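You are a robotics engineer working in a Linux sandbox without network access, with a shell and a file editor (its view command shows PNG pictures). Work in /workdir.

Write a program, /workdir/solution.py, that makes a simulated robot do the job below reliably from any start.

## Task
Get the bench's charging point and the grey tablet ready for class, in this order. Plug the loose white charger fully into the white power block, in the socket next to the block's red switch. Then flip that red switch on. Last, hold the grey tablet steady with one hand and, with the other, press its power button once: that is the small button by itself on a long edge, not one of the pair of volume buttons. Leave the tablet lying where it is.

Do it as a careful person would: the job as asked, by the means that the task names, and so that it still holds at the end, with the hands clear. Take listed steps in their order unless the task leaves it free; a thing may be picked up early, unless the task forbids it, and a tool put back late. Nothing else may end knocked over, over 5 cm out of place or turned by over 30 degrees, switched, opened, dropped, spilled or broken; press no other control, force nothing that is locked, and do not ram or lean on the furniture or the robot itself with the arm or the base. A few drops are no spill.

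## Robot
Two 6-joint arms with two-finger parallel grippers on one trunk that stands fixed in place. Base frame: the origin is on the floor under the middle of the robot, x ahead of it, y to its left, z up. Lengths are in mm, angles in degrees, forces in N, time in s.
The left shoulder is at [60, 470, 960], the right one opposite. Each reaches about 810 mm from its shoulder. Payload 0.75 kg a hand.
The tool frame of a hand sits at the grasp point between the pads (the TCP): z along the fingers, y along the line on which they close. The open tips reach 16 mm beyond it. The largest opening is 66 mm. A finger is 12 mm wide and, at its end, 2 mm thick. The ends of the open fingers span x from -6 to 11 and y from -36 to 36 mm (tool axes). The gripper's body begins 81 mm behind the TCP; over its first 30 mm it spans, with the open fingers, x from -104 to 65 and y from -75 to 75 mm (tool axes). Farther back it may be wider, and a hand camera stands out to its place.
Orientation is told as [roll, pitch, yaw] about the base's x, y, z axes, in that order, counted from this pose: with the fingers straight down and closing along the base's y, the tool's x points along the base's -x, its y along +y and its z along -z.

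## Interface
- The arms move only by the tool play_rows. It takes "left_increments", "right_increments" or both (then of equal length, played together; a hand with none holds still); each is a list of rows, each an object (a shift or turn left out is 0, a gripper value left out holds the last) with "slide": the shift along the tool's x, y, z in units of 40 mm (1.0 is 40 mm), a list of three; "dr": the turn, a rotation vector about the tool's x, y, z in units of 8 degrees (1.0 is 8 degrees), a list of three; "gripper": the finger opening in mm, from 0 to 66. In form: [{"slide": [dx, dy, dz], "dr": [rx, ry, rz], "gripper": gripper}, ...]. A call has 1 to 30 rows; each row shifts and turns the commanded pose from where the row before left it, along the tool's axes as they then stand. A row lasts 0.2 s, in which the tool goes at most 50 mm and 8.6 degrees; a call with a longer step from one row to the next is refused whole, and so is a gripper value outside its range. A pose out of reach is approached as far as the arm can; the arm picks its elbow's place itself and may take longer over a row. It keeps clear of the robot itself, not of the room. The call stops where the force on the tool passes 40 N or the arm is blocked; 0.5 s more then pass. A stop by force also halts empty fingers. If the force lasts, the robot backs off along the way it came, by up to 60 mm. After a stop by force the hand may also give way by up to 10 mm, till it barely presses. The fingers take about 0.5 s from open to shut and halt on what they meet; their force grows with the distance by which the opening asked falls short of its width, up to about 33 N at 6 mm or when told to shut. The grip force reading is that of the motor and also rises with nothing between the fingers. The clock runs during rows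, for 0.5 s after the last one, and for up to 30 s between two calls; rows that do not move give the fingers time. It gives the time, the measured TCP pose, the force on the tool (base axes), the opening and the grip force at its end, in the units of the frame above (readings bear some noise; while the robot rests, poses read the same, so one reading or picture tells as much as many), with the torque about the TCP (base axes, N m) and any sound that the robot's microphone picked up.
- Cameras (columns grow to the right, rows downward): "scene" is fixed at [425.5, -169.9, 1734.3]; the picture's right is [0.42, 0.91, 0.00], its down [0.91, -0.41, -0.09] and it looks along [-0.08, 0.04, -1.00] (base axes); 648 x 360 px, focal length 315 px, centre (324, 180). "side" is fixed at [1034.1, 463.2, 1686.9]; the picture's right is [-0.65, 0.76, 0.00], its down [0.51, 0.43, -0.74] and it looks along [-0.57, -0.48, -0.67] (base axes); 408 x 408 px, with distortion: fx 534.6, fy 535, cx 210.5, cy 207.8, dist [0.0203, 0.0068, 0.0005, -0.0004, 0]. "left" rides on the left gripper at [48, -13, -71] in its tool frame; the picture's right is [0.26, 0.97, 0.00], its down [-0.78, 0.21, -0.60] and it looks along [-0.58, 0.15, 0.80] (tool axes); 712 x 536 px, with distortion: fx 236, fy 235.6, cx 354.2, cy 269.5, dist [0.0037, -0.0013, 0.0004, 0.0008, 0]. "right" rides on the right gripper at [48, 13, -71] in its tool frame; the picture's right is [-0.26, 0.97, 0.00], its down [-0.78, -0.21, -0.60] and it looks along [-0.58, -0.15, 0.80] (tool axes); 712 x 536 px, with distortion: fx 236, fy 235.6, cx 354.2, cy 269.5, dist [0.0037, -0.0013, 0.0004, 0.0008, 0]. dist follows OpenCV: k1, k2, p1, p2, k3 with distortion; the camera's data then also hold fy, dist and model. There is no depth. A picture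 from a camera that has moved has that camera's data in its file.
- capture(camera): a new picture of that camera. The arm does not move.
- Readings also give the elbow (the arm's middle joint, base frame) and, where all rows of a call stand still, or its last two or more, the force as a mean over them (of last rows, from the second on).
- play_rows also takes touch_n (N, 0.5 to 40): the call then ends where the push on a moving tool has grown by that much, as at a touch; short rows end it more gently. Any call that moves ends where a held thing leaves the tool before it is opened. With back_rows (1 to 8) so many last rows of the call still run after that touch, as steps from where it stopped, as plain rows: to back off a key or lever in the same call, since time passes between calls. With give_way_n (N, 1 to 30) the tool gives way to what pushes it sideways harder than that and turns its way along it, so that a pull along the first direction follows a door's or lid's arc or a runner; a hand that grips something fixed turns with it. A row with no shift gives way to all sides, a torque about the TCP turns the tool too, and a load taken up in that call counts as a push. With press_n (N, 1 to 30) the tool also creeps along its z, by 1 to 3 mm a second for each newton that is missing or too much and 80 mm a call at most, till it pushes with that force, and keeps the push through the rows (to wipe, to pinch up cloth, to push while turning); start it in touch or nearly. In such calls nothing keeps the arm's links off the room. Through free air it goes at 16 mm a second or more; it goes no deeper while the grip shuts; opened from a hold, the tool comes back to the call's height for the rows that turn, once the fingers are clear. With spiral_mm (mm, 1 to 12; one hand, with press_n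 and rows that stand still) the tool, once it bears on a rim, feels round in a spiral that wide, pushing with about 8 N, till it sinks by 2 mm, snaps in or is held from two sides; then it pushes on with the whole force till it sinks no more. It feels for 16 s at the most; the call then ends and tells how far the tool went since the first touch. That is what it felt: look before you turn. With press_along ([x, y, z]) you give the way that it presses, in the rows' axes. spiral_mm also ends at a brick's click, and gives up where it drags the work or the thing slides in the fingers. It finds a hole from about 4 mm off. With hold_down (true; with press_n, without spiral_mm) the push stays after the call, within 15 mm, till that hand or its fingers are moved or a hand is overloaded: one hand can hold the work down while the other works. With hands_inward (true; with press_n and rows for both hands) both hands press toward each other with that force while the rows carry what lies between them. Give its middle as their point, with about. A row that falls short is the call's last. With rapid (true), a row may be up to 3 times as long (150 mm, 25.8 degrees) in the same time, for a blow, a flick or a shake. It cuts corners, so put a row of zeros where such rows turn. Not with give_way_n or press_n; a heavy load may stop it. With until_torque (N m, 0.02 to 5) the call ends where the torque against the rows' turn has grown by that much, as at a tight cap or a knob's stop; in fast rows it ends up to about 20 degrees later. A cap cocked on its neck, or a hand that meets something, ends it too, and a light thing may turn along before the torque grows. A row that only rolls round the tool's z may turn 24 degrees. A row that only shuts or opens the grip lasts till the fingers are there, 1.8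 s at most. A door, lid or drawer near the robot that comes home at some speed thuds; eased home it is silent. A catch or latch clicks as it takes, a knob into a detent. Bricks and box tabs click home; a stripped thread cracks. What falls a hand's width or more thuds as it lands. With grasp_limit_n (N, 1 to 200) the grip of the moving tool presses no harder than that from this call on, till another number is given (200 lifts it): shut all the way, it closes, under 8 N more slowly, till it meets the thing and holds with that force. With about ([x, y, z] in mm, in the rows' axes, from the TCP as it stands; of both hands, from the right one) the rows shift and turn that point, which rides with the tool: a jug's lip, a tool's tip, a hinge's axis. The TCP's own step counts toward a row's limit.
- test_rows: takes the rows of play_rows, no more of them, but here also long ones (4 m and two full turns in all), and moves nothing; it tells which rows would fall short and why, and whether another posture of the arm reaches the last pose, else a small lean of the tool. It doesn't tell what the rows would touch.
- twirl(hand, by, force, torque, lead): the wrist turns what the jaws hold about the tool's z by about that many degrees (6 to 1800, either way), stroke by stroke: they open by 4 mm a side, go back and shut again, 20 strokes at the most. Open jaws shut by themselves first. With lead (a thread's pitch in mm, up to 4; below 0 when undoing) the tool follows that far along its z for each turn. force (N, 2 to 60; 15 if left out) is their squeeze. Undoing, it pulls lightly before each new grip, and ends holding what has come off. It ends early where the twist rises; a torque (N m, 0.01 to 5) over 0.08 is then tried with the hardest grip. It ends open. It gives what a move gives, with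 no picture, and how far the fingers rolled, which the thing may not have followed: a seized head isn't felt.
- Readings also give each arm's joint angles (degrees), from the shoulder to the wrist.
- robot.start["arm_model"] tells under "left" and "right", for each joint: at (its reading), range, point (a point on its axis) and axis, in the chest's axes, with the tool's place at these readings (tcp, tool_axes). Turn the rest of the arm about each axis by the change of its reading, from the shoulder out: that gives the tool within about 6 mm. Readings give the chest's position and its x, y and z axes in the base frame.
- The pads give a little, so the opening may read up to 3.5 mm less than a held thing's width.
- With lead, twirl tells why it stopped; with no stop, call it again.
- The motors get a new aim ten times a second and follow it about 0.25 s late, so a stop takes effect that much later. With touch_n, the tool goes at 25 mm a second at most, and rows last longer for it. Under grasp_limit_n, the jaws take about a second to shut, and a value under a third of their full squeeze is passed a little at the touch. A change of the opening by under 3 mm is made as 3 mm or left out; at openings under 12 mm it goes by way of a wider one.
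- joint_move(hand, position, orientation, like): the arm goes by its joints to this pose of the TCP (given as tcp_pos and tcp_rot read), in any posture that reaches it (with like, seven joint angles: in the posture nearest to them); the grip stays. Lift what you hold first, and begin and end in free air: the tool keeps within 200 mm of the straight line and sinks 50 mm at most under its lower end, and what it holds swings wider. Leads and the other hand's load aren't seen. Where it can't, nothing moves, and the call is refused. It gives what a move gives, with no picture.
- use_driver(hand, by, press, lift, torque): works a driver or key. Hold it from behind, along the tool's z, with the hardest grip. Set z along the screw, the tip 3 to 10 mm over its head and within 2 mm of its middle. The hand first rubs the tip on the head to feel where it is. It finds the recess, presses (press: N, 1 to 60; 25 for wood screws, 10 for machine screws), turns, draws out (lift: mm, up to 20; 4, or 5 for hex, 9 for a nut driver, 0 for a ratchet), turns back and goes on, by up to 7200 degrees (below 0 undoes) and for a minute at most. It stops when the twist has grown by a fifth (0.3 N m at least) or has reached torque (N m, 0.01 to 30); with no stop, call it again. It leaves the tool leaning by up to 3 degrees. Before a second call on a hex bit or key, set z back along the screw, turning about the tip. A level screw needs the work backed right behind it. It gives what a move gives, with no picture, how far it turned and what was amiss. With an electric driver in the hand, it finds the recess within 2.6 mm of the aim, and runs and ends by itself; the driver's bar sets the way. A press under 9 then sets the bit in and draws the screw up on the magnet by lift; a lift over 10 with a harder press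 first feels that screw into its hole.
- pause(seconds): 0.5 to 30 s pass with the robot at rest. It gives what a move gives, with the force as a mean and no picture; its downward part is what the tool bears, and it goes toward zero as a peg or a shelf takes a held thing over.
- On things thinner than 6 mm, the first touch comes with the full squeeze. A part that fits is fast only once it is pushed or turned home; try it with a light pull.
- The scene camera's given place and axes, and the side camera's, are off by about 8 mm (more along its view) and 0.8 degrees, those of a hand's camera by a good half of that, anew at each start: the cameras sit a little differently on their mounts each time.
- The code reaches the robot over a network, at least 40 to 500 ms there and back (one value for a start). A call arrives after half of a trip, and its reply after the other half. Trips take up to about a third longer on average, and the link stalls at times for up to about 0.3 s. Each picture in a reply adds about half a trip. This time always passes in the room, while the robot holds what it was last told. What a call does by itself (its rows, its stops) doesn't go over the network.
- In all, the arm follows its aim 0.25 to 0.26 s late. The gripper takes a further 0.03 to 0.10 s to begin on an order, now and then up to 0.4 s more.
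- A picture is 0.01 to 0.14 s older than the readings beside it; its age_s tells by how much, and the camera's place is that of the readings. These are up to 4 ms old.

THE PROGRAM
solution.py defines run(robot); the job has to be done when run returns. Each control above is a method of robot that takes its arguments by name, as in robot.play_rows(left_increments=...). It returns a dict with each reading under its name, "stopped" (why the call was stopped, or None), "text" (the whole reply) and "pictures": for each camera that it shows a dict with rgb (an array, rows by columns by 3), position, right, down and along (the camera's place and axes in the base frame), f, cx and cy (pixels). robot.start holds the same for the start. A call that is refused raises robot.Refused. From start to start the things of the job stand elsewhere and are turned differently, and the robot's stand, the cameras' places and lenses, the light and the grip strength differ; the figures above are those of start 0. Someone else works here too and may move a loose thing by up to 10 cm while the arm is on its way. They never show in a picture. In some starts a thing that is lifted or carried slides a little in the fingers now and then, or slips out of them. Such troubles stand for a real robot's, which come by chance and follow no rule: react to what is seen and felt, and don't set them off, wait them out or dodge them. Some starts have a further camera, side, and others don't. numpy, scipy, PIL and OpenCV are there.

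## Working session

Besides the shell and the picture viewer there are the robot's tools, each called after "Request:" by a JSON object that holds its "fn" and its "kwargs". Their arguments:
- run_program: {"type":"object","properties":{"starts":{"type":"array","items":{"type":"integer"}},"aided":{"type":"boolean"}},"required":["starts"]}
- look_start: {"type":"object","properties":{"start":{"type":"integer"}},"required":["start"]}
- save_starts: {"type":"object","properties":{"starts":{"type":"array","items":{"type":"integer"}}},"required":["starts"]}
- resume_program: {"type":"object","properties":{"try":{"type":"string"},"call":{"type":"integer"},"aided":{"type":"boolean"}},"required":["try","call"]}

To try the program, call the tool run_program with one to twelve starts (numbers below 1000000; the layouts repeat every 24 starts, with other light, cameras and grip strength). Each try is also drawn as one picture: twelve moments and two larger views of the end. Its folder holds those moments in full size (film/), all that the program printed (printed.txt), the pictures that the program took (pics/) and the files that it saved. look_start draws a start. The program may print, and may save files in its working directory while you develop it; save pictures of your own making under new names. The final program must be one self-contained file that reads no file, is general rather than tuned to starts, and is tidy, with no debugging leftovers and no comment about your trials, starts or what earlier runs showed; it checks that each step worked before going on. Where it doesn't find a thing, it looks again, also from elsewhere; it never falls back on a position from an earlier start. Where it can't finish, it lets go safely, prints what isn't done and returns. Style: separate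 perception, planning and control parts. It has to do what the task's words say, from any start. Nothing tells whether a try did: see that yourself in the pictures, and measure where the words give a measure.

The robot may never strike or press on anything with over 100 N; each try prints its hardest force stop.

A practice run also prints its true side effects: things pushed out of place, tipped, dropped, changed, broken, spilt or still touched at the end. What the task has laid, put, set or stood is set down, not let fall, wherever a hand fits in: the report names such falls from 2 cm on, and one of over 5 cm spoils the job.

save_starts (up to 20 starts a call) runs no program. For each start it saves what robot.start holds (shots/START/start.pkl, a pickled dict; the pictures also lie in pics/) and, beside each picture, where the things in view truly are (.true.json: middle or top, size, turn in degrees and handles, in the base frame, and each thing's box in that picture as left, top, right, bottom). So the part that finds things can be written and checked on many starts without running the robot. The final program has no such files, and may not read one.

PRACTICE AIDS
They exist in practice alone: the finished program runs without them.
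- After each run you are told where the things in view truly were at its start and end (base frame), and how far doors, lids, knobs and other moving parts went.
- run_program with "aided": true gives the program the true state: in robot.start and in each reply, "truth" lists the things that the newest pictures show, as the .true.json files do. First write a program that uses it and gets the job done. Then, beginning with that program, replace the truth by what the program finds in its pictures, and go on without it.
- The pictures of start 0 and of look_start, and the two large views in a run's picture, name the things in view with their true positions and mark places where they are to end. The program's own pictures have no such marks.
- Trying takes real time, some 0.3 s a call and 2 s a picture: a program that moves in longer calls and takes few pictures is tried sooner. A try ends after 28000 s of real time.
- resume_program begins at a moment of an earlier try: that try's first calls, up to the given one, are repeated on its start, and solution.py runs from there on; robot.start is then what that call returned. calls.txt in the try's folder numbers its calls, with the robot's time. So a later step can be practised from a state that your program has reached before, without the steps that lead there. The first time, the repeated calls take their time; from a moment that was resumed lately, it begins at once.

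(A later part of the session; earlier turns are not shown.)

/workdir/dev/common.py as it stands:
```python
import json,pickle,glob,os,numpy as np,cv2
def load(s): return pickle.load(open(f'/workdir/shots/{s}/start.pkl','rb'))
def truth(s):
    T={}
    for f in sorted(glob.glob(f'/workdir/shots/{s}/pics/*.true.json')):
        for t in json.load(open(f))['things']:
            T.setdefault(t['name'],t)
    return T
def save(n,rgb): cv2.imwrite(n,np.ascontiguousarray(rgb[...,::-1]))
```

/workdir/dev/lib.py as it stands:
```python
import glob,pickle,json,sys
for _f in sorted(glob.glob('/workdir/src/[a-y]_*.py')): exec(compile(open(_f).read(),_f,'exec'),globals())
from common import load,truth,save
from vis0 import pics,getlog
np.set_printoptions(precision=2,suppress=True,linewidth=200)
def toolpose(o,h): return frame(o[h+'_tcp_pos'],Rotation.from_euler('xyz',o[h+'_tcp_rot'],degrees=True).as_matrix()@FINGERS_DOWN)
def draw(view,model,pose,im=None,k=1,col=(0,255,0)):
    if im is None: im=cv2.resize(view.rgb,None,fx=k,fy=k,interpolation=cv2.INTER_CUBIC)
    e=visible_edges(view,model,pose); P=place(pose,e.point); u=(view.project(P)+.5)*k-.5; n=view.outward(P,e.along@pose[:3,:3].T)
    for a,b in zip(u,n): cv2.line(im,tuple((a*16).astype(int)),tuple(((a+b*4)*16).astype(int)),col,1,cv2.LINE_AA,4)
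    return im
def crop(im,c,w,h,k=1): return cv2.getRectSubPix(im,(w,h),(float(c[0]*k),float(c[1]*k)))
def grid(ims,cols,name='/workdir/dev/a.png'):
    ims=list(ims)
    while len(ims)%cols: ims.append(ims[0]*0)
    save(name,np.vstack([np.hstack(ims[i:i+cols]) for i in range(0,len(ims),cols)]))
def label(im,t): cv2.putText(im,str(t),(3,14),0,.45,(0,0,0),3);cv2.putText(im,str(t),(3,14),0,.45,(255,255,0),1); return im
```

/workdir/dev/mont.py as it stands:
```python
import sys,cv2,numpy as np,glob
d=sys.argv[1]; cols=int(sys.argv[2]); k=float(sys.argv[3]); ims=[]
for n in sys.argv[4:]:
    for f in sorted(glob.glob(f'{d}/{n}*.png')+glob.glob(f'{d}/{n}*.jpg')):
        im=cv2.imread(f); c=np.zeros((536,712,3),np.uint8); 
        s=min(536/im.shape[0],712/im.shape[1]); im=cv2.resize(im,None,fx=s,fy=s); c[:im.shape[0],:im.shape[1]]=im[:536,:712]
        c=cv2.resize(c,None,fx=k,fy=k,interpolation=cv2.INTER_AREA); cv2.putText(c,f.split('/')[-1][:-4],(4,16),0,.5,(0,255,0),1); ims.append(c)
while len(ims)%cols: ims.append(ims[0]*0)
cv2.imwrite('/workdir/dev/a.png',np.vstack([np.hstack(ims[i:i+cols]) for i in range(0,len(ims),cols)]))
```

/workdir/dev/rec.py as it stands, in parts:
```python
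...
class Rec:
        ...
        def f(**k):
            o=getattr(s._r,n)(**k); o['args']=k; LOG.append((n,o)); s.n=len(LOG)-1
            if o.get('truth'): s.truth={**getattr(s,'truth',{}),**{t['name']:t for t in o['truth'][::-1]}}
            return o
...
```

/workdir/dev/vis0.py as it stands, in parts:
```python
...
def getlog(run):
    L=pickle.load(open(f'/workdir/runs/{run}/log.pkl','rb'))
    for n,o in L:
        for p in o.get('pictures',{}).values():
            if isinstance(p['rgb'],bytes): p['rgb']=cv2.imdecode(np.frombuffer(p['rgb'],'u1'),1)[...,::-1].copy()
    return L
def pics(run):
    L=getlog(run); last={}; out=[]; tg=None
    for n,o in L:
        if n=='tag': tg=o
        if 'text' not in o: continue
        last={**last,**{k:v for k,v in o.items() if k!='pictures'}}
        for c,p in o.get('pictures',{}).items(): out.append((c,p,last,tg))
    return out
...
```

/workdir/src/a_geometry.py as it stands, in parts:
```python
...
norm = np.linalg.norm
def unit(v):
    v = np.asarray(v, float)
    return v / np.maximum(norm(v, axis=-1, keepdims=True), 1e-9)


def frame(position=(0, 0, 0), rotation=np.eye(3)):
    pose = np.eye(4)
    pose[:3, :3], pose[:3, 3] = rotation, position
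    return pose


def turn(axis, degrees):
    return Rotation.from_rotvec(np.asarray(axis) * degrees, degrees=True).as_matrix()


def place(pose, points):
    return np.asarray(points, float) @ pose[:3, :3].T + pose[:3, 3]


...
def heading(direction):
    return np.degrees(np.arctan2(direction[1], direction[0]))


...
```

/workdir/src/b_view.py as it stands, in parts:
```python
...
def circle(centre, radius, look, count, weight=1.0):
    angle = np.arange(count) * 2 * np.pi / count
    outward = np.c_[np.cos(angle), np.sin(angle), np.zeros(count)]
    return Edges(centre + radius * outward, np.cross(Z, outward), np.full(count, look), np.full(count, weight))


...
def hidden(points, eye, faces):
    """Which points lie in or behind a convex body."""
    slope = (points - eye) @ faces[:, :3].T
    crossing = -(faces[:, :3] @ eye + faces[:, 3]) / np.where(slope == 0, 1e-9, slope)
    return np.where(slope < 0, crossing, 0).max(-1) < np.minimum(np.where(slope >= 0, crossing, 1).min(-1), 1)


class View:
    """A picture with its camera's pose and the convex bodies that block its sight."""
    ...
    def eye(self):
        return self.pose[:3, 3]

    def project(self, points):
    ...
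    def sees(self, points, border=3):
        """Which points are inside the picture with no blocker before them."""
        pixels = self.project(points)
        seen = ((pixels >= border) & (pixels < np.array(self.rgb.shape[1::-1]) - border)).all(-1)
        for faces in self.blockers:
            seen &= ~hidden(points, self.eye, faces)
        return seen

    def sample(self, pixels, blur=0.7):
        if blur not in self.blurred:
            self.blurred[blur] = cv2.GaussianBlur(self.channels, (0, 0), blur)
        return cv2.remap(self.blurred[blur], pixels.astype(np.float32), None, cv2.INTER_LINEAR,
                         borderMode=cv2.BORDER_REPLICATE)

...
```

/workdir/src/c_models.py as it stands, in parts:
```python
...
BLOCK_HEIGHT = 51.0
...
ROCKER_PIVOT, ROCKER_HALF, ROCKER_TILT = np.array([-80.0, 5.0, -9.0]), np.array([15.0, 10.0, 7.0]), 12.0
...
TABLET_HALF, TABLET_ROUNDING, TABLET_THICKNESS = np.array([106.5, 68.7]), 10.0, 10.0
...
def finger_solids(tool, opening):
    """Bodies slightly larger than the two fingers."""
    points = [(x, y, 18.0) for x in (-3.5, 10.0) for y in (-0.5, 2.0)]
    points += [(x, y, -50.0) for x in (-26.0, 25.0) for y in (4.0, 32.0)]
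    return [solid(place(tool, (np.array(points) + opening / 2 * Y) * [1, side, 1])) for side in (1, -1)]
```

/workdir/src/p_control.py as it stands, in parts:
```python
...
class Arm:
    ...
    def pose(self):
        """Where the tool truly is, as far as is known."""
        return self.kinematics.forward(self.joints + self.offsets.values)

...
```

```bash
cd /workdir; d=$(ls -d runs/* | tail -1); sed -n '/ down t/,$p' $d/notes.txt | cut -c1-330
```

```text
42 down t 55.8 [ 624.51 -266.33  811.35] q [  9.5  57.4  51.5  30.5  68.9 -93.4] F [-18.   -0.7   6.5] w 29.1 33.0 
44 press t 59.9 [ 625.38 -265.2   795.54] q [  9.5  60.   49.5  30.6  69.2 -93.2] F [-14.1  -2.1   0.6] w 29.1 32.9 ['the right tool went since the first touch: [0.6, 0.6, -10.8]', 'heard: snap', 'stopped in row 10 (right hand): it sank and bears again, or is held from two sides; the commanded pose is now the measured one']
{'name': 'charger', 'centre': [628.0, -284.0, 771.0], 'size': [44.0, 30.0, 63.0], 'yaw': -90.0, 'tilt': 2, 'foot_top_z': [739.0, 803.0]}
46 press30 t 62.1 [ 625.57 -265.56  795.33] q [  9.4  60.1  49.4  31.1  69.4 -93.4] F [-4.1 -1.5  1.6] w 29.1 32.8 ['stops so far: 1, the hardest at 40 N', 'stopped in row 5 (right hand): the force on the tool passed its limit at 40 N (the readings are from after the stop); the commanded pose is now the measured one']
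{'name': 'charger', 'centre': [628.0, -285.0, 771.0], 'size': [44.0, 30.0, 63.0], 'yaw': -90.0, 'tilt': 2, 'foot_top_z': [739.0, 803.0]}
48 press30 t 64.8 [ 625.63 -265.77  795.32] q [  9.1  60.4  49.2  31.9  69.7 -93.9] F [-28.3  -4.9   1.3] w 29.1 33.0 ['stops so far: 2, the hardest at 40 N', 'stopped in row 7 (right hand): the force on the tool passed its limit at 40 N (the readings are from after the stop); the commanded pose is now the measured one']
{'name': 'charger', 'centre': [628.0, -285.0, 771.0], 'size': [44.0, 30.0, 63.0], 'yaw': -90.0, 'tilt': 2, 'foot_top_z': [739.0, 803.0]}
50 open t 66.7 [ 626.72 -265.7   794.59] q [  9.2  60.4  49.3  31.8  69.3 -93.8] F [16.4  2.7 -0.3] w 66.0 0.1 ['stops so far: 2, the hardest at 40 N']
{'name': 'charger', 'centre': [627.0, -285.0, 771.0], 'size': [44.0, 30.0, 63.0], 'yaw': -90.0, 'tilt': 0, 'foot_top_z': [739.0, 802.0]}
52 back t 69.2 [ 624.74 -291.72  837.74] q [  6.6  55.1  51.1  30.9  73.6 -93.3] F [29.2  3.7 -5.3] w 66.0 0.0 ['stops so far: 2, the hardest at 40 N']
{'name': 'charger', 'centre': [627.0, -285.0, 771.0], 'size': [44.0, 30.0, 63.0], 'yaw': -90.0, 'tilt': 0, 'foot_top_z': [739.0, 802.0]}
   see rocker 1.0 23 [-1.35 -3.59  4.91  0.06  0.11 -0.15]
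   see rocker 1.0 16 [ 0.25  0.44 -0.29  0.05 -0.09 -0.05]
64 above t 83.4 [ 549.67 -262.92  785.43] q [23.4 37.9 91.4 -7.4 31.9  3.6] F [14.1  5.5 -7.4] w 0.0 25.4 ['stops so far: 2, the hardest at 40 N']
65 flip t 85.8 [ 556.21 -260.88  779.62] q [23.4 38.9 91.4 -7.9 28.8  4. ] F [-1.2 -0.4  5.1] w 0.0 25.3 ['stops so far: 2, the hardest at 40 N']
{'name': 'power block switch', 'centre': [547.0, -280.0, 748.0], 'handles': [[546.0, -280.0, 754.0]], 'moves': 'turns', 'axis': [0.0, 1.0, 0.0], 'pivot': [547.0, -280.0, 747.0], 'now': -12.0, 'shut_open': [-12.0, 12.0]}
67 off t 87.6 [ 534.74 -264.05  805.9 ] q [24.  34.  93.4 -7.2 35.5  4. ] F [15.   6.6 -7. ] w 0.0 25.6 ['stops so far: 2, the hardest at 40 N']
{'name': 'power block switch', 'centre': [547.0, -280.0, 748.0], 'handles': [[546.0, -280.0, 754.0]], 'moves': 'turns', 'axis': [0.0, 1.0, 0.0], 'pivot': [547.0, -280.0, 747.0], 'now': -12.0, 'shut_open': [-12.0, 12.0]}
   see tab 0.79 159 [-10.71  16.16   1.03   0.71   0.83  -1.76]
left 0.8036900369003691 [14.62 -2.74 -0.76 -0.53 -0.25  2.32] [ 0.    0.06  0.26 -4.76  0.87  0.15]
80 hover t 108.6 [391.67 134.55 735.47] q [  33.5   39.8  107.5   75.5   29.8 -119. ] F [-9.2  7.2  8.4] w 66.0 0.1 ['stops so far: 2, the hardest at 40 N']
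82 hold t 111.8 [395.18 131.44 731.6 ] q [  33.6   40.9  106.6   76.8   29.6 -119.8] F [-10.2  10.3  15.7] w 66.0 0.0 ['stops so far: 2, the hardest at 40 N']
   see tab 0.38 79 [ 3.52  7.34  3.83 -2.65  0.68 -1.44]
   see tab 0.39 55 [ 0.99  1.54  0.52 -1.47  0.05 -0.84]
96 pre t 125.2 [406.44 -12.69 730.67] q [ 48.   52.4  75.6  19.5  36.9 -57.3] F [-13.5 -13.2   5.7] w 0.0 26.0 ['stops so far: 2, the hardest at 40 N']
   see tab 0.35 52 [ 0.72  0.86 -0.29 -0.82 -0.12 -0.52]
98 d10 [ 78.69 -83.36  -6.6 ] t 127.5 [407.45  -3.67 727.  ] q [ 48.8  54.1  72.6  17.7  37.9 -54.6] F [-14.8 -18.7   7.2] w 0.0 25.5 ['stops so far: 2, the hardest at 40 N']
    -0.0
100 d5 [ 84.67 -79.52  -6.18] t 129.4 [413.52  -0.22 727.41] q [ 48.7  55.   70.5  16.7  38.7 -53. ] F [-13.7 -22.    7.9] w 0.0 25.7 ['stops so far: 2, the hardest at 40 N']
    -0.0
102 d2 [ 85.7  -78.61  -6.23] t 131.4 [414.68   0.54 727.32] q [ 48.5  55.3  70.   17.4  39.  -53.5] F [  0.6 -12.4   5.2] w 0.0 26.1 ['stops so far: 2, the hardest at 40 N']
    -0.0
104 d-1 [ 87.21 -77.07  -6.14] t 133.7 [416.24   2.08 727.47] q [ 48.6  55.7  68.9  16.4  39.7 -52.2] F [ -7.1 -28.9   7.7] w 0.0 25.1 ['heard: click', 'stops so far: 2, the hardest at 40 N']
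    -0.0
106 d-4 [ 90.19 -72.91  -6.14] t 136.0 [419.33   5.91 727.4 ] q [ 48.6  56.3  67.8  16.3  39.4 -51.7] F [ -6.  -33.8   7.2] w 0.0 25.4 ['stops so far: 2, the hardest at 40 N']
    -0.0
108 d-7 [ 88.7  -70.2   -6.43] t 138.6 [418.13   8.69 727.1 ] q [ 48.8  56.8  67.   16.6  40.1 -51. ] F [ -3.5 -36.5   7.7] w 0.0 25.5 ['stops so far: 2, the hardest at 40 N']
    -0.0
110 d-10 [ 89.78 -68.18  -6.6 ] t 140.9 [419.29  10.67 726.94] q [ 49.   57.2  66.2  15.9  40.3 -51.3] F [  1.6 -38.2   8.8] w 0.0 25.7 ['stops so far: 2, the hardest at 40 N']
    -0.0
```

```bash
cd /workdir; d=$(ls -d runs/* | tail -1); ls $d/pics | grep png | tail -22 | tr '\n' ' '; python3 dev/mont.py $d/pics 4 0.6 $(ls $d/pics | grep png | tail -21 | cut -c1-3 | sed -n '1,5p;7,12p;14,15p;17,18p;21p')
```

```text
059_right.png 061_right.png 064_right.png 070_right.png 072_right.png 079_right.png 082_right.png 086_right.png 087_left.png 092_left.png 098_left.png 101_left.png 106_right.png 111_right.png 117_right.png 119_right.png 121_right.png 123_right.png 126_right.png 128_right.png 130_right.png 133_right.png 
```

View /workdir/dev/a.png

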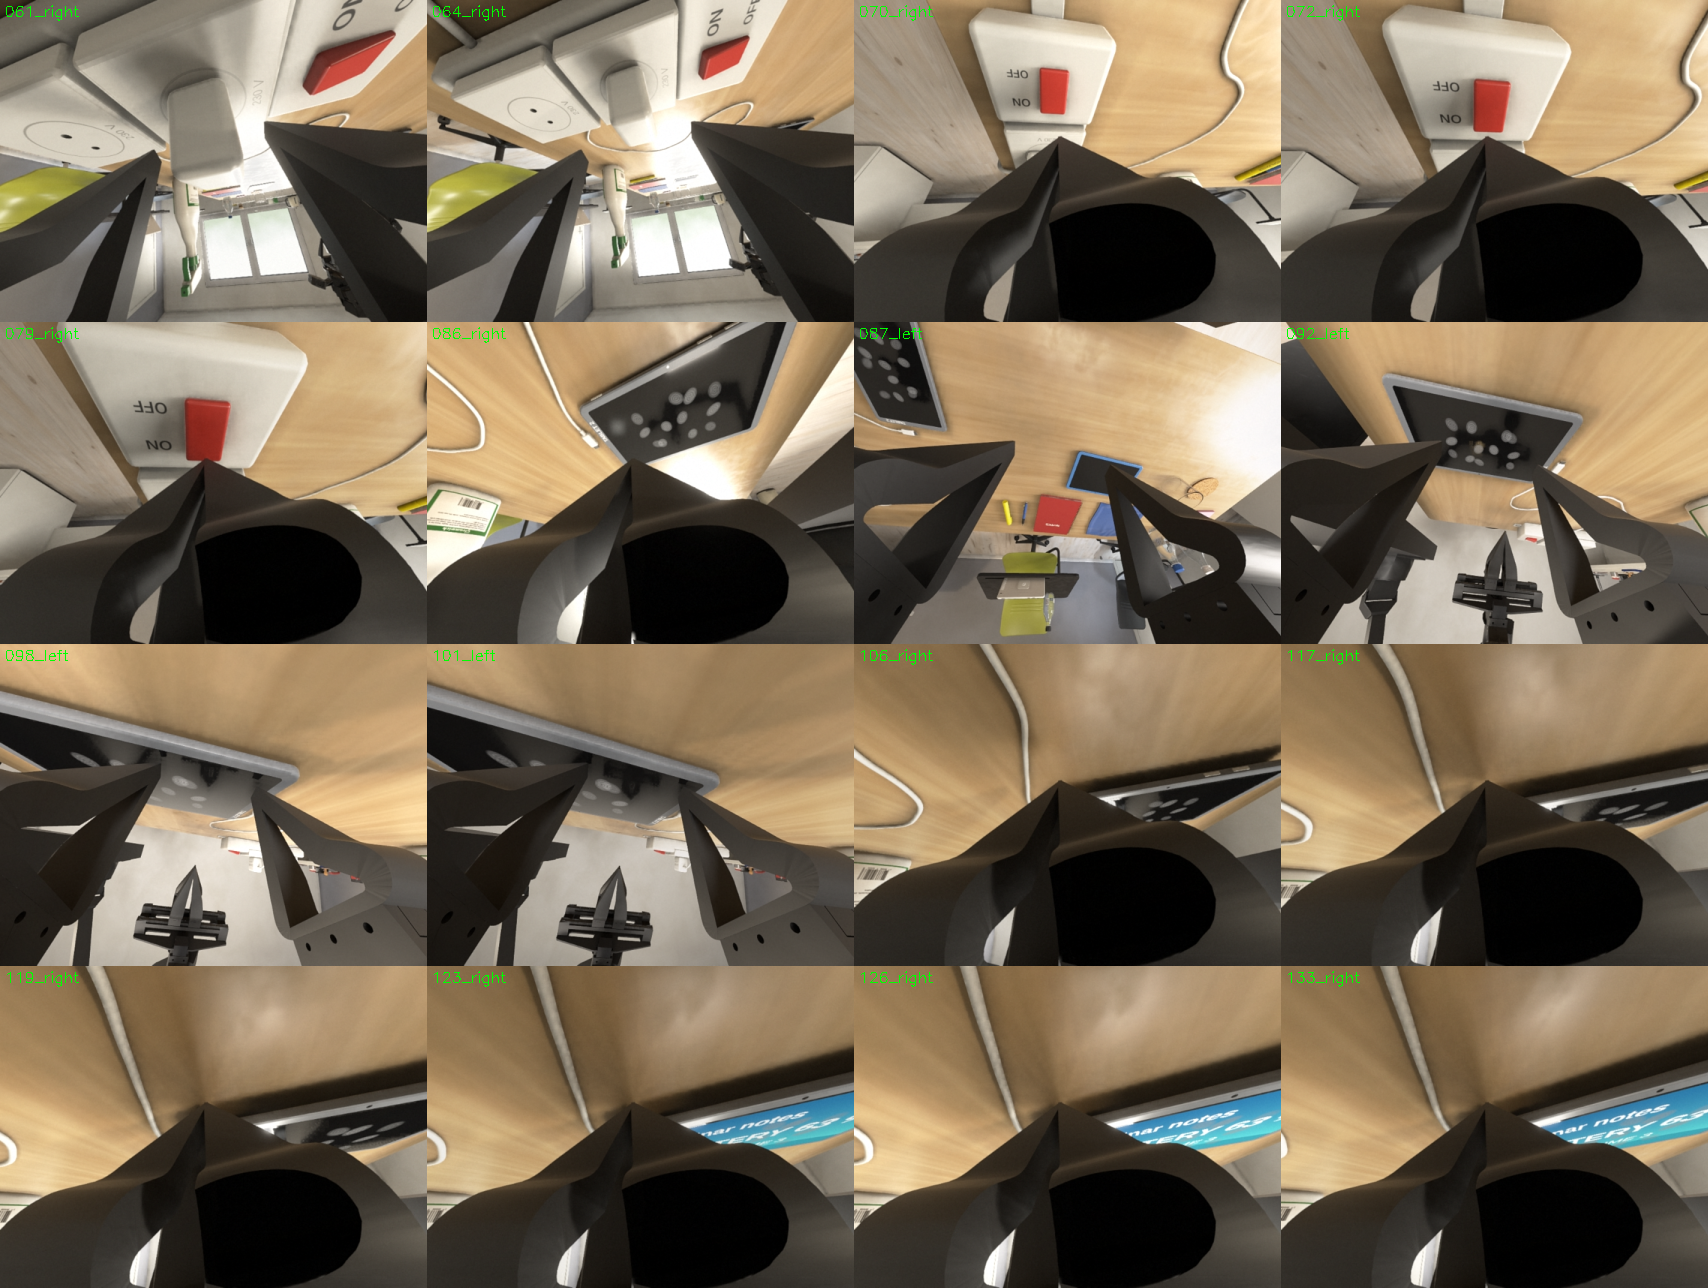

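```bash
cd /workdir/dev; cat > t6.py <<'E'
from lib import *
L=getlog('011_start0'); tags={o['name']:o for n,o in L if n=='tag'}
for n,o in L:
    if 'heard' in o.get('text',''): print({k:v for k,v in o.items() if k not in('text','args','truth') and not k.startswith(('left','right','chest'))})
mount=tags['mount']['mount']; stated=tags['mount']['stated']
ims=[]; seen=set()
for c,p,o,tg in pics('011_start0'):
    w=round(o['right_width']/10)
    if c!='right' or w in seen or tg is None: continue
    seen.add(w); v=View(p,mount); 
    # show the blocked region
    yy,xx=np.mgrid[0:536:2,0:712:2]; P=place(mount,np.dstack([(xx-v.centre[0])/v.focal[0],(yy-v.centre[1])/v.focal[1],np.ones(xx.shape)])*300)
    h=sum(hidden(P,v.eye,f) for f in finger_solids(np.eye(4),o['right_width']))>0
    im=v.rgb.copy(); cs,_=cv2.findContours(cv2.resize(h.astype('u1'),(712,536)),1,1); cv2.drawContours(im,cs,-1,(0,255,0),1); ims.append(cv2.resize(im,None,fx=.75,fy=.75))
grid(ims,3)
E
python3 t6.py
```

```text
{'stopped': 'stopped in row 10 (right hand): it sank and bears again, or is held from two sides; the commanded pose is now the measured one', 'clock': 59.9, 'the right tool went since the first touch': [0.6, 0.6, -10.8], 'heard': 'snap', 'stopped in row 10 (right hand)': 'it sank and bears again, or is held from two sides; the commanded pose is now the measured one', 'pictures': {}}
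{'stopped': None, 'clock': 133.7, 'heard': 'click', 'stops so far': '2, the hardest at 40 N', 'pictures': {}}
{'stopped': 'stopped in row 4 (left hand): the force on the tool passed its limit at 40 N (the readings are from after the stop); the commanded pose is now the measured one', 'clock': 143.0, 'heard': 'click, click, click, click', 'stops so far': '3, the hardest at 40 N', 'stopped in row 4 (left hand)': 'the force on the tool passed its limit at 40 N (the readings are from after the stop); the commanded pose is now the measured one', 'pictures': {}}
```

View /workdir/dev/a.png

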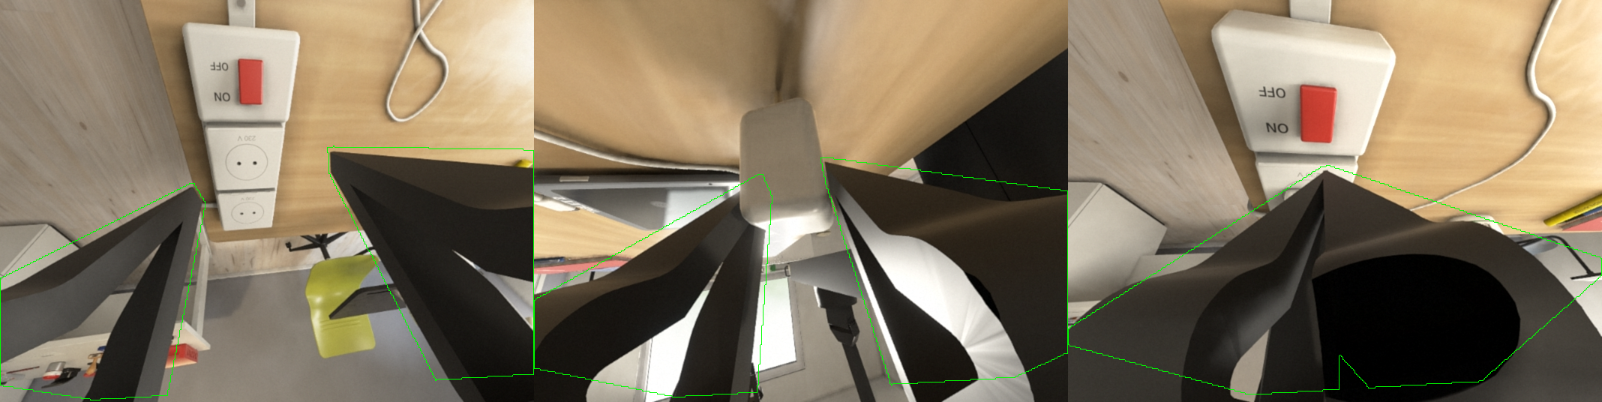

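```bash
cd /workdir; cat > src/d_find.py <<'E'


# ======================================================================================
# Perception: spotting the things in a wide view
# ======================================================================================

BENCH = 705.0
BENCH_AREA = np.array([[190.0, -560.0], [860.0, 660.0]])
MAP_CELL = 2.5


class Map:
    """A view drawn onto a level plane: lightness, warmth and redness against those of the bench's wood."""

    def __init__(self, view, height):
        self.height = height
        x, y = (np.arange(low, high, MAP_CELL) for low, high in BENCH_AREA.T)
        points = np.dstack([*np.meshgrid(x, y), np.full((len(y), len(x)), height)])
        self.known = view.sees(points) & (unit(view.eye - points)[..., 2] > 0.45)
        colours = view.sample(view.project(points), 0.5)
        seen = colours[self.known] if self.known.any() else colours[0]
        low, high = np.percentile(seen[:, 1], [60, 90])
        self.light, self.warm, self.red = (colours - np.median(seen[(seen[:, 1] >= low) & (seen[:, 1] <= high)], 0)
                                           ).transpose(2, 0, 1)

    def turned(self, layer, yaw):
        """A function for means of the layer over boxes turned by the yaw, and one from their cells to poses."""
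        size = int(np.hypot(*layer.shape))
        warp = cv2.getRotationMatrix2D((layer.shape[1] / 2, layer.shape[0] / 2), yaw, 1.0)
        warp[:, 2] += size / 2 - np.array(layer.shape[::-1]) / 2
        known = self.known.astype(np.float32)
        sums = cv2.integral(cv2.warpAffine(np.dstack([layer * known, known]), warp, (size, size)), sdepth=cv2.CV_32F)
        return sums, warp

    def spots(self, layer, inside, beside, yaws, floor, mask=None):
        """Level poses, best first, at which all inside boxes exceed all boxes beside them in a layer."""
        found = []
        rows, columns = np.nonzero(self.known if mask is None else mask & self.known)
        cells = np.c_[columns, rows, np.ones(len(rows))]
        for yaw in yaws if len(cells) else ():
            sums, warp = self.turned(layer, yaw)
            at = (cells @ warp.T).round().astype(int)

            def means(boxes):
                for box in boxes:
                    first, last = (np.clip(at + np.round(np.array(corner) / MAP_CELL).astype(int), 0, len(sums) - 1)
                                   for corner in (box[:2], box[2:]))
                    total = (sums[last[:, 1], last[:, 0]] + sums[first[:, 1], first[:, 0]]
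                             - sums[last[:, 1], first[:, 0]] - sums[first[:, 1], last[:, 0]])
                    yield total[:, 0] / np.maximum(total[:, 1], 1), total[:, 1] / np.maximum((last - first).prod(1), 1)

            within = [np.where(share > 0.4, mean, 0) for mean, share in means(inside)]
            around = [np.where(share > 0.3, mean, 0.3) for mean, share in means(beside)]
            score = (np.min(within, 0) + np.mean(within, 0) - np.max(around, 0) - np.mean(around, 0)) / 2
            found += [(score[i], yaw, *(BENCH_AREA[0] + MAP_CELL * cells[i, :2])) for i in np.argsort(-score)[:60]]
        poses = []
        for score, yaw, x, y in sorted(found, reverse=True):
            if score > floor and all(norm(pose[:2, 3] - [x, y]) > 60 for pose, _ in poses):
                poses.append((frame([x, y, self.height], turn(Z, yaw)), score))
        return poses[:3]

    @property
    def bare(self):
        """How surely each cell shows no wood, from 0 to 1."""
        return np.clip(-self.warm / 0.3, 0, 1)

    @property
    def white(self):
        return self.bare * np.clip(0.7 + self.light / 0.3, 0, 1)


def margins(half_x, half_y, inner, outer):
    """The four boxes along the sides of a rectangle, between two distances from them."""
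    return [(half_x + inner, -half_y, half_x + outer, half_y), (-half_x - outer, -half_y, -half_x - inner, half_y),
            (-half_x, half_y + inner, half_x, half_y + outer), (-half_x, -half_y - outer, half_x, -half_y - inner)]


def spot_block(view):
    """Poses of a long white block with a small red switch at one end."""
    top = Map(view, BENCH + BLOCK_HEIGHT)
    _, _, stats, centres = cv2.connectedComponentsWithStats((top.red > 0.4).astype(np.uint8))
    switch = np.zeros_like(top.known)
    for area, (column, row) in zip(stats[:, cv2.CC_STAT_AREA] * MAP_CELL ** 2, centres):
        if 200 < area < 1500:
            switch[round(row), round(column)] = True
    inside = [(-20, -35, 20, -18), (-20, 16, 20, 28), (45, -35, 110, 25), (110, -35, 190, 25)]
    beside = [(-20, -75, 190, -55), (-20, 45, 190, 65), (-100, -35, -60, 25)]
    found = top.spots(top.white, inside, beside, range(0, 360, 4), 0.2, switch)
    return [(pose @ frame(-ROCKER_PIVOT * [1, 1, 0]), s) for pose, s in found]


def spot_tablet(view):
    """Poses of a tablet that is neither of the wood's colour nor blue."""
    top = Map(view, BENCH + TABLET_THICKNESS)
    grey = top.bare * np.clip(1 + (top.warm + 0.9) / 0.15, -1, 1)
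    every_other = np.zeros_like(top.known)
    every_other[::2, ::2] = grey[::2, ::2] > 0.3
    return top.spots(grey, margins(*TABLET_HALF - 4, -14, 0), margins(*TABLET_HALF, 5, 18), range(0, 180, 6), 0.3,
                     every_other)


def spot_charger(view):
    """Poses of a white lump of the charger's size."""
    top = Map(view, BENCH + 55)
    core = cv2.blur(top.white, (7, 7)) > 0.35
    inside = [(-18, -11, 0, 0), (0, -11, 18, 0), (-18, 0, 0, 11), (0, 0, 18, 11)]
    return top.spots(top.white, inside, margins(22, 15, 8, 18), range(0, 180, 15), 0.2, core)
E
cd dev; cat > t7.py <<'E'
from lib import *
import time
def check(v,T,name):
    out=[]
    so=np.array(T['desk socket']['centre'] if 'desk socket' in T else np.array(T['tablet']['centre'])+[287,-355,0])
    for f,p,yaw,mod in((spot_block,so,0,360),(spot_tablet,so+[-287,355,0],0,180),(spot_charger,T['charger']['centre'],T['charger']['yaw'],180)):
        r=f(v); d=[norm(P[:2,3]-p[:2]) for P,s in r]; k=[i for i,x in enumerate(d) if x<45]
        out.append((k[0] if k else -1,len(r),round(r[k[0]][1],2) if k else 0,max([round(s,2) for i,(P,s) in enumerate(r) if i not in k]+[0]),round(d[k[0]]) if k else 0,round((heading(r[k[0]][0][:3,0])-yaw+mod/2)%mod-mod/2) if k else 0))
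    return out
if __name__=='__main__':
  for run in sorted(r.split('/')[-1] for r in glob.glob('/workdir/runs/00[78]_*')):
    T=truth(int(run.split('start')[1]))
    for c,p,o,tg in pics(run):
        if tg and (c=='scene' or tg['name'] in('chtop','tab')):
            v=View(p); 
            if c=='right': v.blockers=finger_solids(toolpose(o,'right'),o['right_width'])
            t=time.time(); print(run[4:],tg['name'],*[' '.join(map(str,r))+' |' for r in check(v,T,run)],round(time.time()-t,1))
E
python3 t7.py
```

```text
start1 scene 0 1 0.81 0 19 0 | 0 1 0.6 0 18 0 | 0 3 0.83 0.61 9 30 | 0.6
start1 tab -1 0 0 0 0 0 | 0 1 0.3 0 20 30 | 1 3 0.72 0.78 2 -30 | 0.3
start1 chtop -1 0 0 0 0 0 | 0 1 0.54 0 10 6 | 0 3 0.85 0.73 6 15 | 0.3
start10 scene 0 1 0.9 0 14 4 | 0 1 0.45 0 14 0 | 0 3 0.7 0.6 8 23 | 0.6
start12 scene 0 1 0.76 0 11 4 | 0 1 0.49 0 7 0 | 0 3 0.92 0.69 12 -18 | 0.7
start19 scene 0 1 0.86 0 14 4 | 0 1 0.46 0 21 0 | 0 3 0.88 0.68 16 -23 | 0.6
start19 tab -1 0 0 0 0 0 | -1 1 0 0.34 0 0 | 1 3 0.78 0.81 4 7 | 0.3
start19 chtop -1 0 0 0 0 0 | -1 1 0 0.33 0 0 | 0 3 0.79 0.61 7 -8 | 0.5
start2 scene 0 1 0.83 0 22 4 | 0 2 0.48 0.32 25 0 | 0 3 0.9 0.66 26 -25 | 0.6
start2 tab -1 0 0 0 0 0 | -1 0 0 0 0 0 | -1 3 0 0.78 0 0 | 0.3
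start2 chtop -1 0 0 0 0 0 | -1 0 0 0 0 0 | 0 3 0.71 0.55 9 -25 | 0.3
start3 scene 0 1 0.72 0 22 4 | 1 3 0.35 0.39 16 0 | 0 3 0.73 0.66 25 -48 | 0.6
start3 tab -1 0 0 0 0 0 | 0 1 0.36 0 11 12 | 0 3 0.78 0.47 8 12 | 0.3
start3 chtop -1 0 0 0 0 0 | 0 1 0.38 0 41 -18 | 0 3 0.84 0.6 8 27 | 0.3
start6 scene 0 1 0.84 0 6 0 | 0 1 0.68 0 10 0 | 0 3 0.86 0.63 8 -25 | 0.7
start6 tab -1 0 0 0 0 0 | -1 1 0 0.31 0 0 | -1 3 0 0.5 0 0 | 0.3
start6 chtop -1 0 0 0 0 0 | 0 1 0.4 0 35 -84 | 0 3 0.87 0.6 7 5 | 0.5
```

```bash
cd /workdir/dev; cat > t8.py <<'E'
from lib import *
ims=[]
for run in ['008_start3','008_start2','008_start6','008_start19']:
    for c,p,o,tg in pics(run):
        if tg and (c=='scene' or tg['name'] in('chtop',)):
            v=View(p); 
            if c=='right': v.blockers=finger_solids(toolpose(o,'right'),o['right_width'])
            m=Map(v,715); x, y = (np.arange(low, high, MAP_CELL) for low, high in BENCH_AREA.T)
            P=np.dstack([*np.meshgrid(x, y), np.full((len(y), len(x)), 715)])
            rgb=cv2.remap(v.rgb,v.project(P).astype('f4'),None,1)*m.known[...,None]
            f=(np.dstack([m.white,m.bare,np.clip(-m.warm,0,1)])*255*m.known[...,None]).astype('u1')
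            for fn,col in((spot_charger,(255,0,0)),(spot_tablet,(0,255,0))):
                for Q,s in fn(v): cv2.circle(rgb,tuple(((Q[:2,3]-BENCH_AREA[0])/MAP_CELL).astype(int)),12,col,1)
            ims+= [rgb[40:],f[40:]]
grid([cv2.resize(i,None,fx=.8,fy=.8) for i in ims],8)
E
python3 t8.py
```

```text
(no output)
```

View /workdir/dev/a.png

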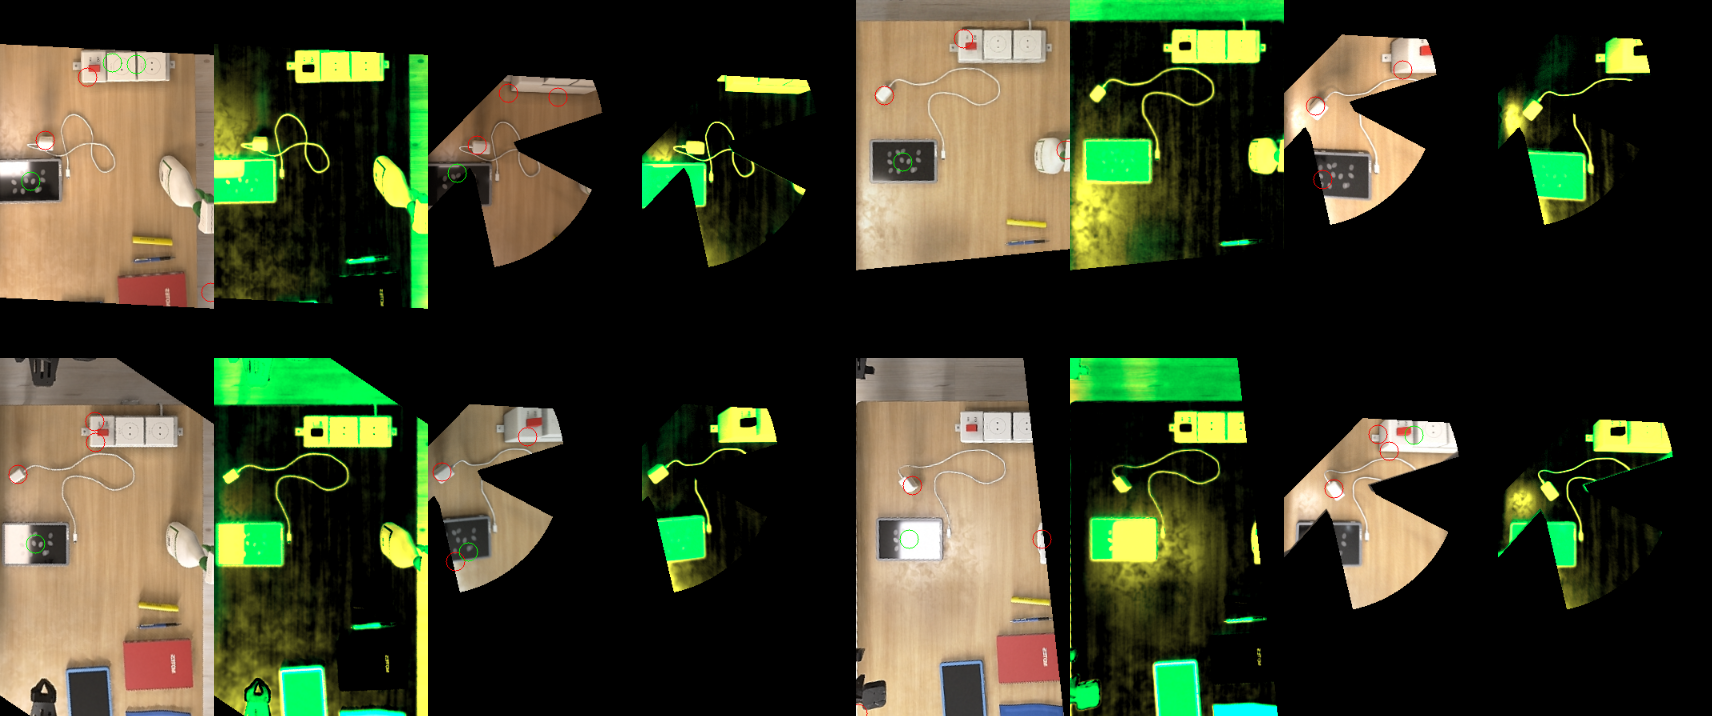

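```bash
cd /workdir/dev; sed -i 's/\[\[190.0, -560.0\], \[860.0, 660.0\]\]/[[140.0, -560.0], [860.0, 760.0]]/' ../src/d_find.py; cat > t9.py <<'E'
from lib import *
G=[];Bl=[]
for s in range(60):
    st=load(s)
    import json
    for cam in('scene','side','left'):
        th=json.load(open(f'/workdir/shots/{s}/pics/000_{cam}.true.json'))['things']
        v=View(st['pictures'][cam]); m=None
        for t in th:
            if t['name']!='tablet': continue
            m=m or Map(v,715); c=((np.array(t['centre'][:2])-BENCH_AREA[0])/MAP_CELL).astype(int); blue=t['centre'][1]>400
            hx,hy=(36,50) if blue else (50,36)
            sl=np.s_[max(c[1]-hy,0):c[1]+hy,max(c[0]-hx,0):c[0]+hx]
            if m.known[sl].mean()<.9: continue
            (Bl if blue else G).append(np.r_[np.percentile(m.warm[sl],[2,6,30]),np.percentile(m.red[sl],[2,6])])
            if blue and len(Bl)==1: print(t)
for a in(G,Bl): print(len(a)); print(np.percentile(a,[0,10,50,90,100],axis=0))
E
python3 t9.py
```

```text
164
[[-0.6  -0.52 -0.45 -0.25 -0.22]
 [-0.49 -0.47 -0.41 -0.2  -0.18]
 [-0.47 -0.45 -0.39 -0.18 -0.17]
 [-0.44 -0.42 -0.37 -0.17 -0.16]
 [-0.38 -0.37 -0.32 -0.15 -0.14]]
0Traceback (most recent call last):
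  File "/workdir/dev/t9.py", line 17, in <module>
    for a in(G,Bl): print(len(a)); print(np.percentile(a,[0,10,50,90,100],axis=0))
                                         ~~~~~~~~~~~~~^^^^^^^^^^^^^^^^^^^^^^^^^^^
    return _quantile_unchecked(
        a, q, axis, out, overwrite_input, method, keepdims, weights)
    return _ureduce(a,
                    func=_quantile_ureduce_func,
    ...<5 lines>...
                    overwrite_input=overwrite_input,
                    method=method)
    r = func(a, **kwargs)
    result = _quantile(arr,
                       quantiles=q,
    ...<2 lines>...
                       out=out,
                       weights=wgt)
    slices_having_nans = np.isnan(arr[-1, ...])
                                  ~~~^^^^^^^^^
IndexError: index -1 is out of bounds for axis 0 with size 0
```

```bash
cd /workdir/dev; sed -i 's/mean()<.9/mean()<.6/; s/m.warm\[sl\]/m.warm[sl][m.known[sl]]/; s/range(60)/range(30)/' t9.py; python3 t9.py 2>&1 | head -15; cat > t10.py <<'E'
from lib import *
from t7 import check
import collections
R=collections.defaultdict(list)
for s in range(0,60,2):
    st=load(s); T=truth(s)
    for t in [t for f in glob.glob(f'/workdir/shots/{s}/pics/*.true.json') for t in json.load(open(f))['things'] if t['name']=='tablet' and t['centre'][1]<400][:1]: T['tablet']=t
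    for cam in('scene','side'):
        for k,r in zip(('blk','tab','ch'),check(View(st['pictures'][cam]),T,s)): R[k,cam].append(r)
for k,r in sorted(R.items()):
    r=np.array(r); ok=r[:,0]>=0; print(k,'first',(r[:,0]==0).sum(),'found',ok.sum(),'of',len(r),'score',np.percentile(r[ok,2],[0,20,50]),'other',np.percentile(r[:,3],[50,80,100]),'dist',np.percentile(r[ok,4],[50,90,100]),'yaw',np.percentile(abs(r[ok,5]),[50,90,100]))
E
python3 t10.py
```

```text
90
[[-0.53 -0.49 -0.45 -0.22 -0.2 ]
 [-0.49 -0.47 -0.41 -0.2  -0.18]
 [-0.47 -0.45 -0.39 -0.18 -0.17]
 [-0.44 -0.42 -0.37 -0.17 -0.16]
 [-0.41 -0.4  -0.34 -0.15 -0.15]]
0
Traceback (most recent call last):
  File "/workdir/dev/t9.py", line 17, in <module>
    for a in(G,Bl): print(len(a)); print(np.percentile(a,[0,10,50,90,100],axis=0))
                                         ~~~~~~~~~~~~~^^^^^^^^^^^^^^^^^^^^^^^^^^^
('blk', 'scene') first 30 found 30 of 30 score [0.24 0.71 0.8 ] other [0. 0. 0.] dist [12.  18.3 25. ] yaw [4. 8. 8.]
('blk', 'side') first 22 found 22 of 30 score [0.22 0.25 0.35] other [0.   0.   0.35] dist [19.5 32.5 42. ] yaw [ 8. 16. 24.]
('ch', 'scene') first 24 found 28 of 30 score [0.6  0.8  0.91] other [0.67 0.72 0.89] dist [10.5 18.3 24. ] yaw [26.  35.3 40. ]
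('ch', 'side') first 19 found 24 of 30 score [0.54 0.73 0.81] other [0.7  0.74 0.98] dist [15.  27.1 44. ] yaw [43.  84.1 87. ]
('tab', 'scene') first 17 found 21 of 30 score [0.31 0.41 0.52] other [0.34 0.49 0.73] dist [11. 18. 22.] yaw [0. 0. 6.]
('tab', 'side') first 28 found 30 of 30 score [0.31 0.75 0.81] other [0.   0.31 0.63] dist [10. 16. 22.] yaw [0. 0. 0.]
```

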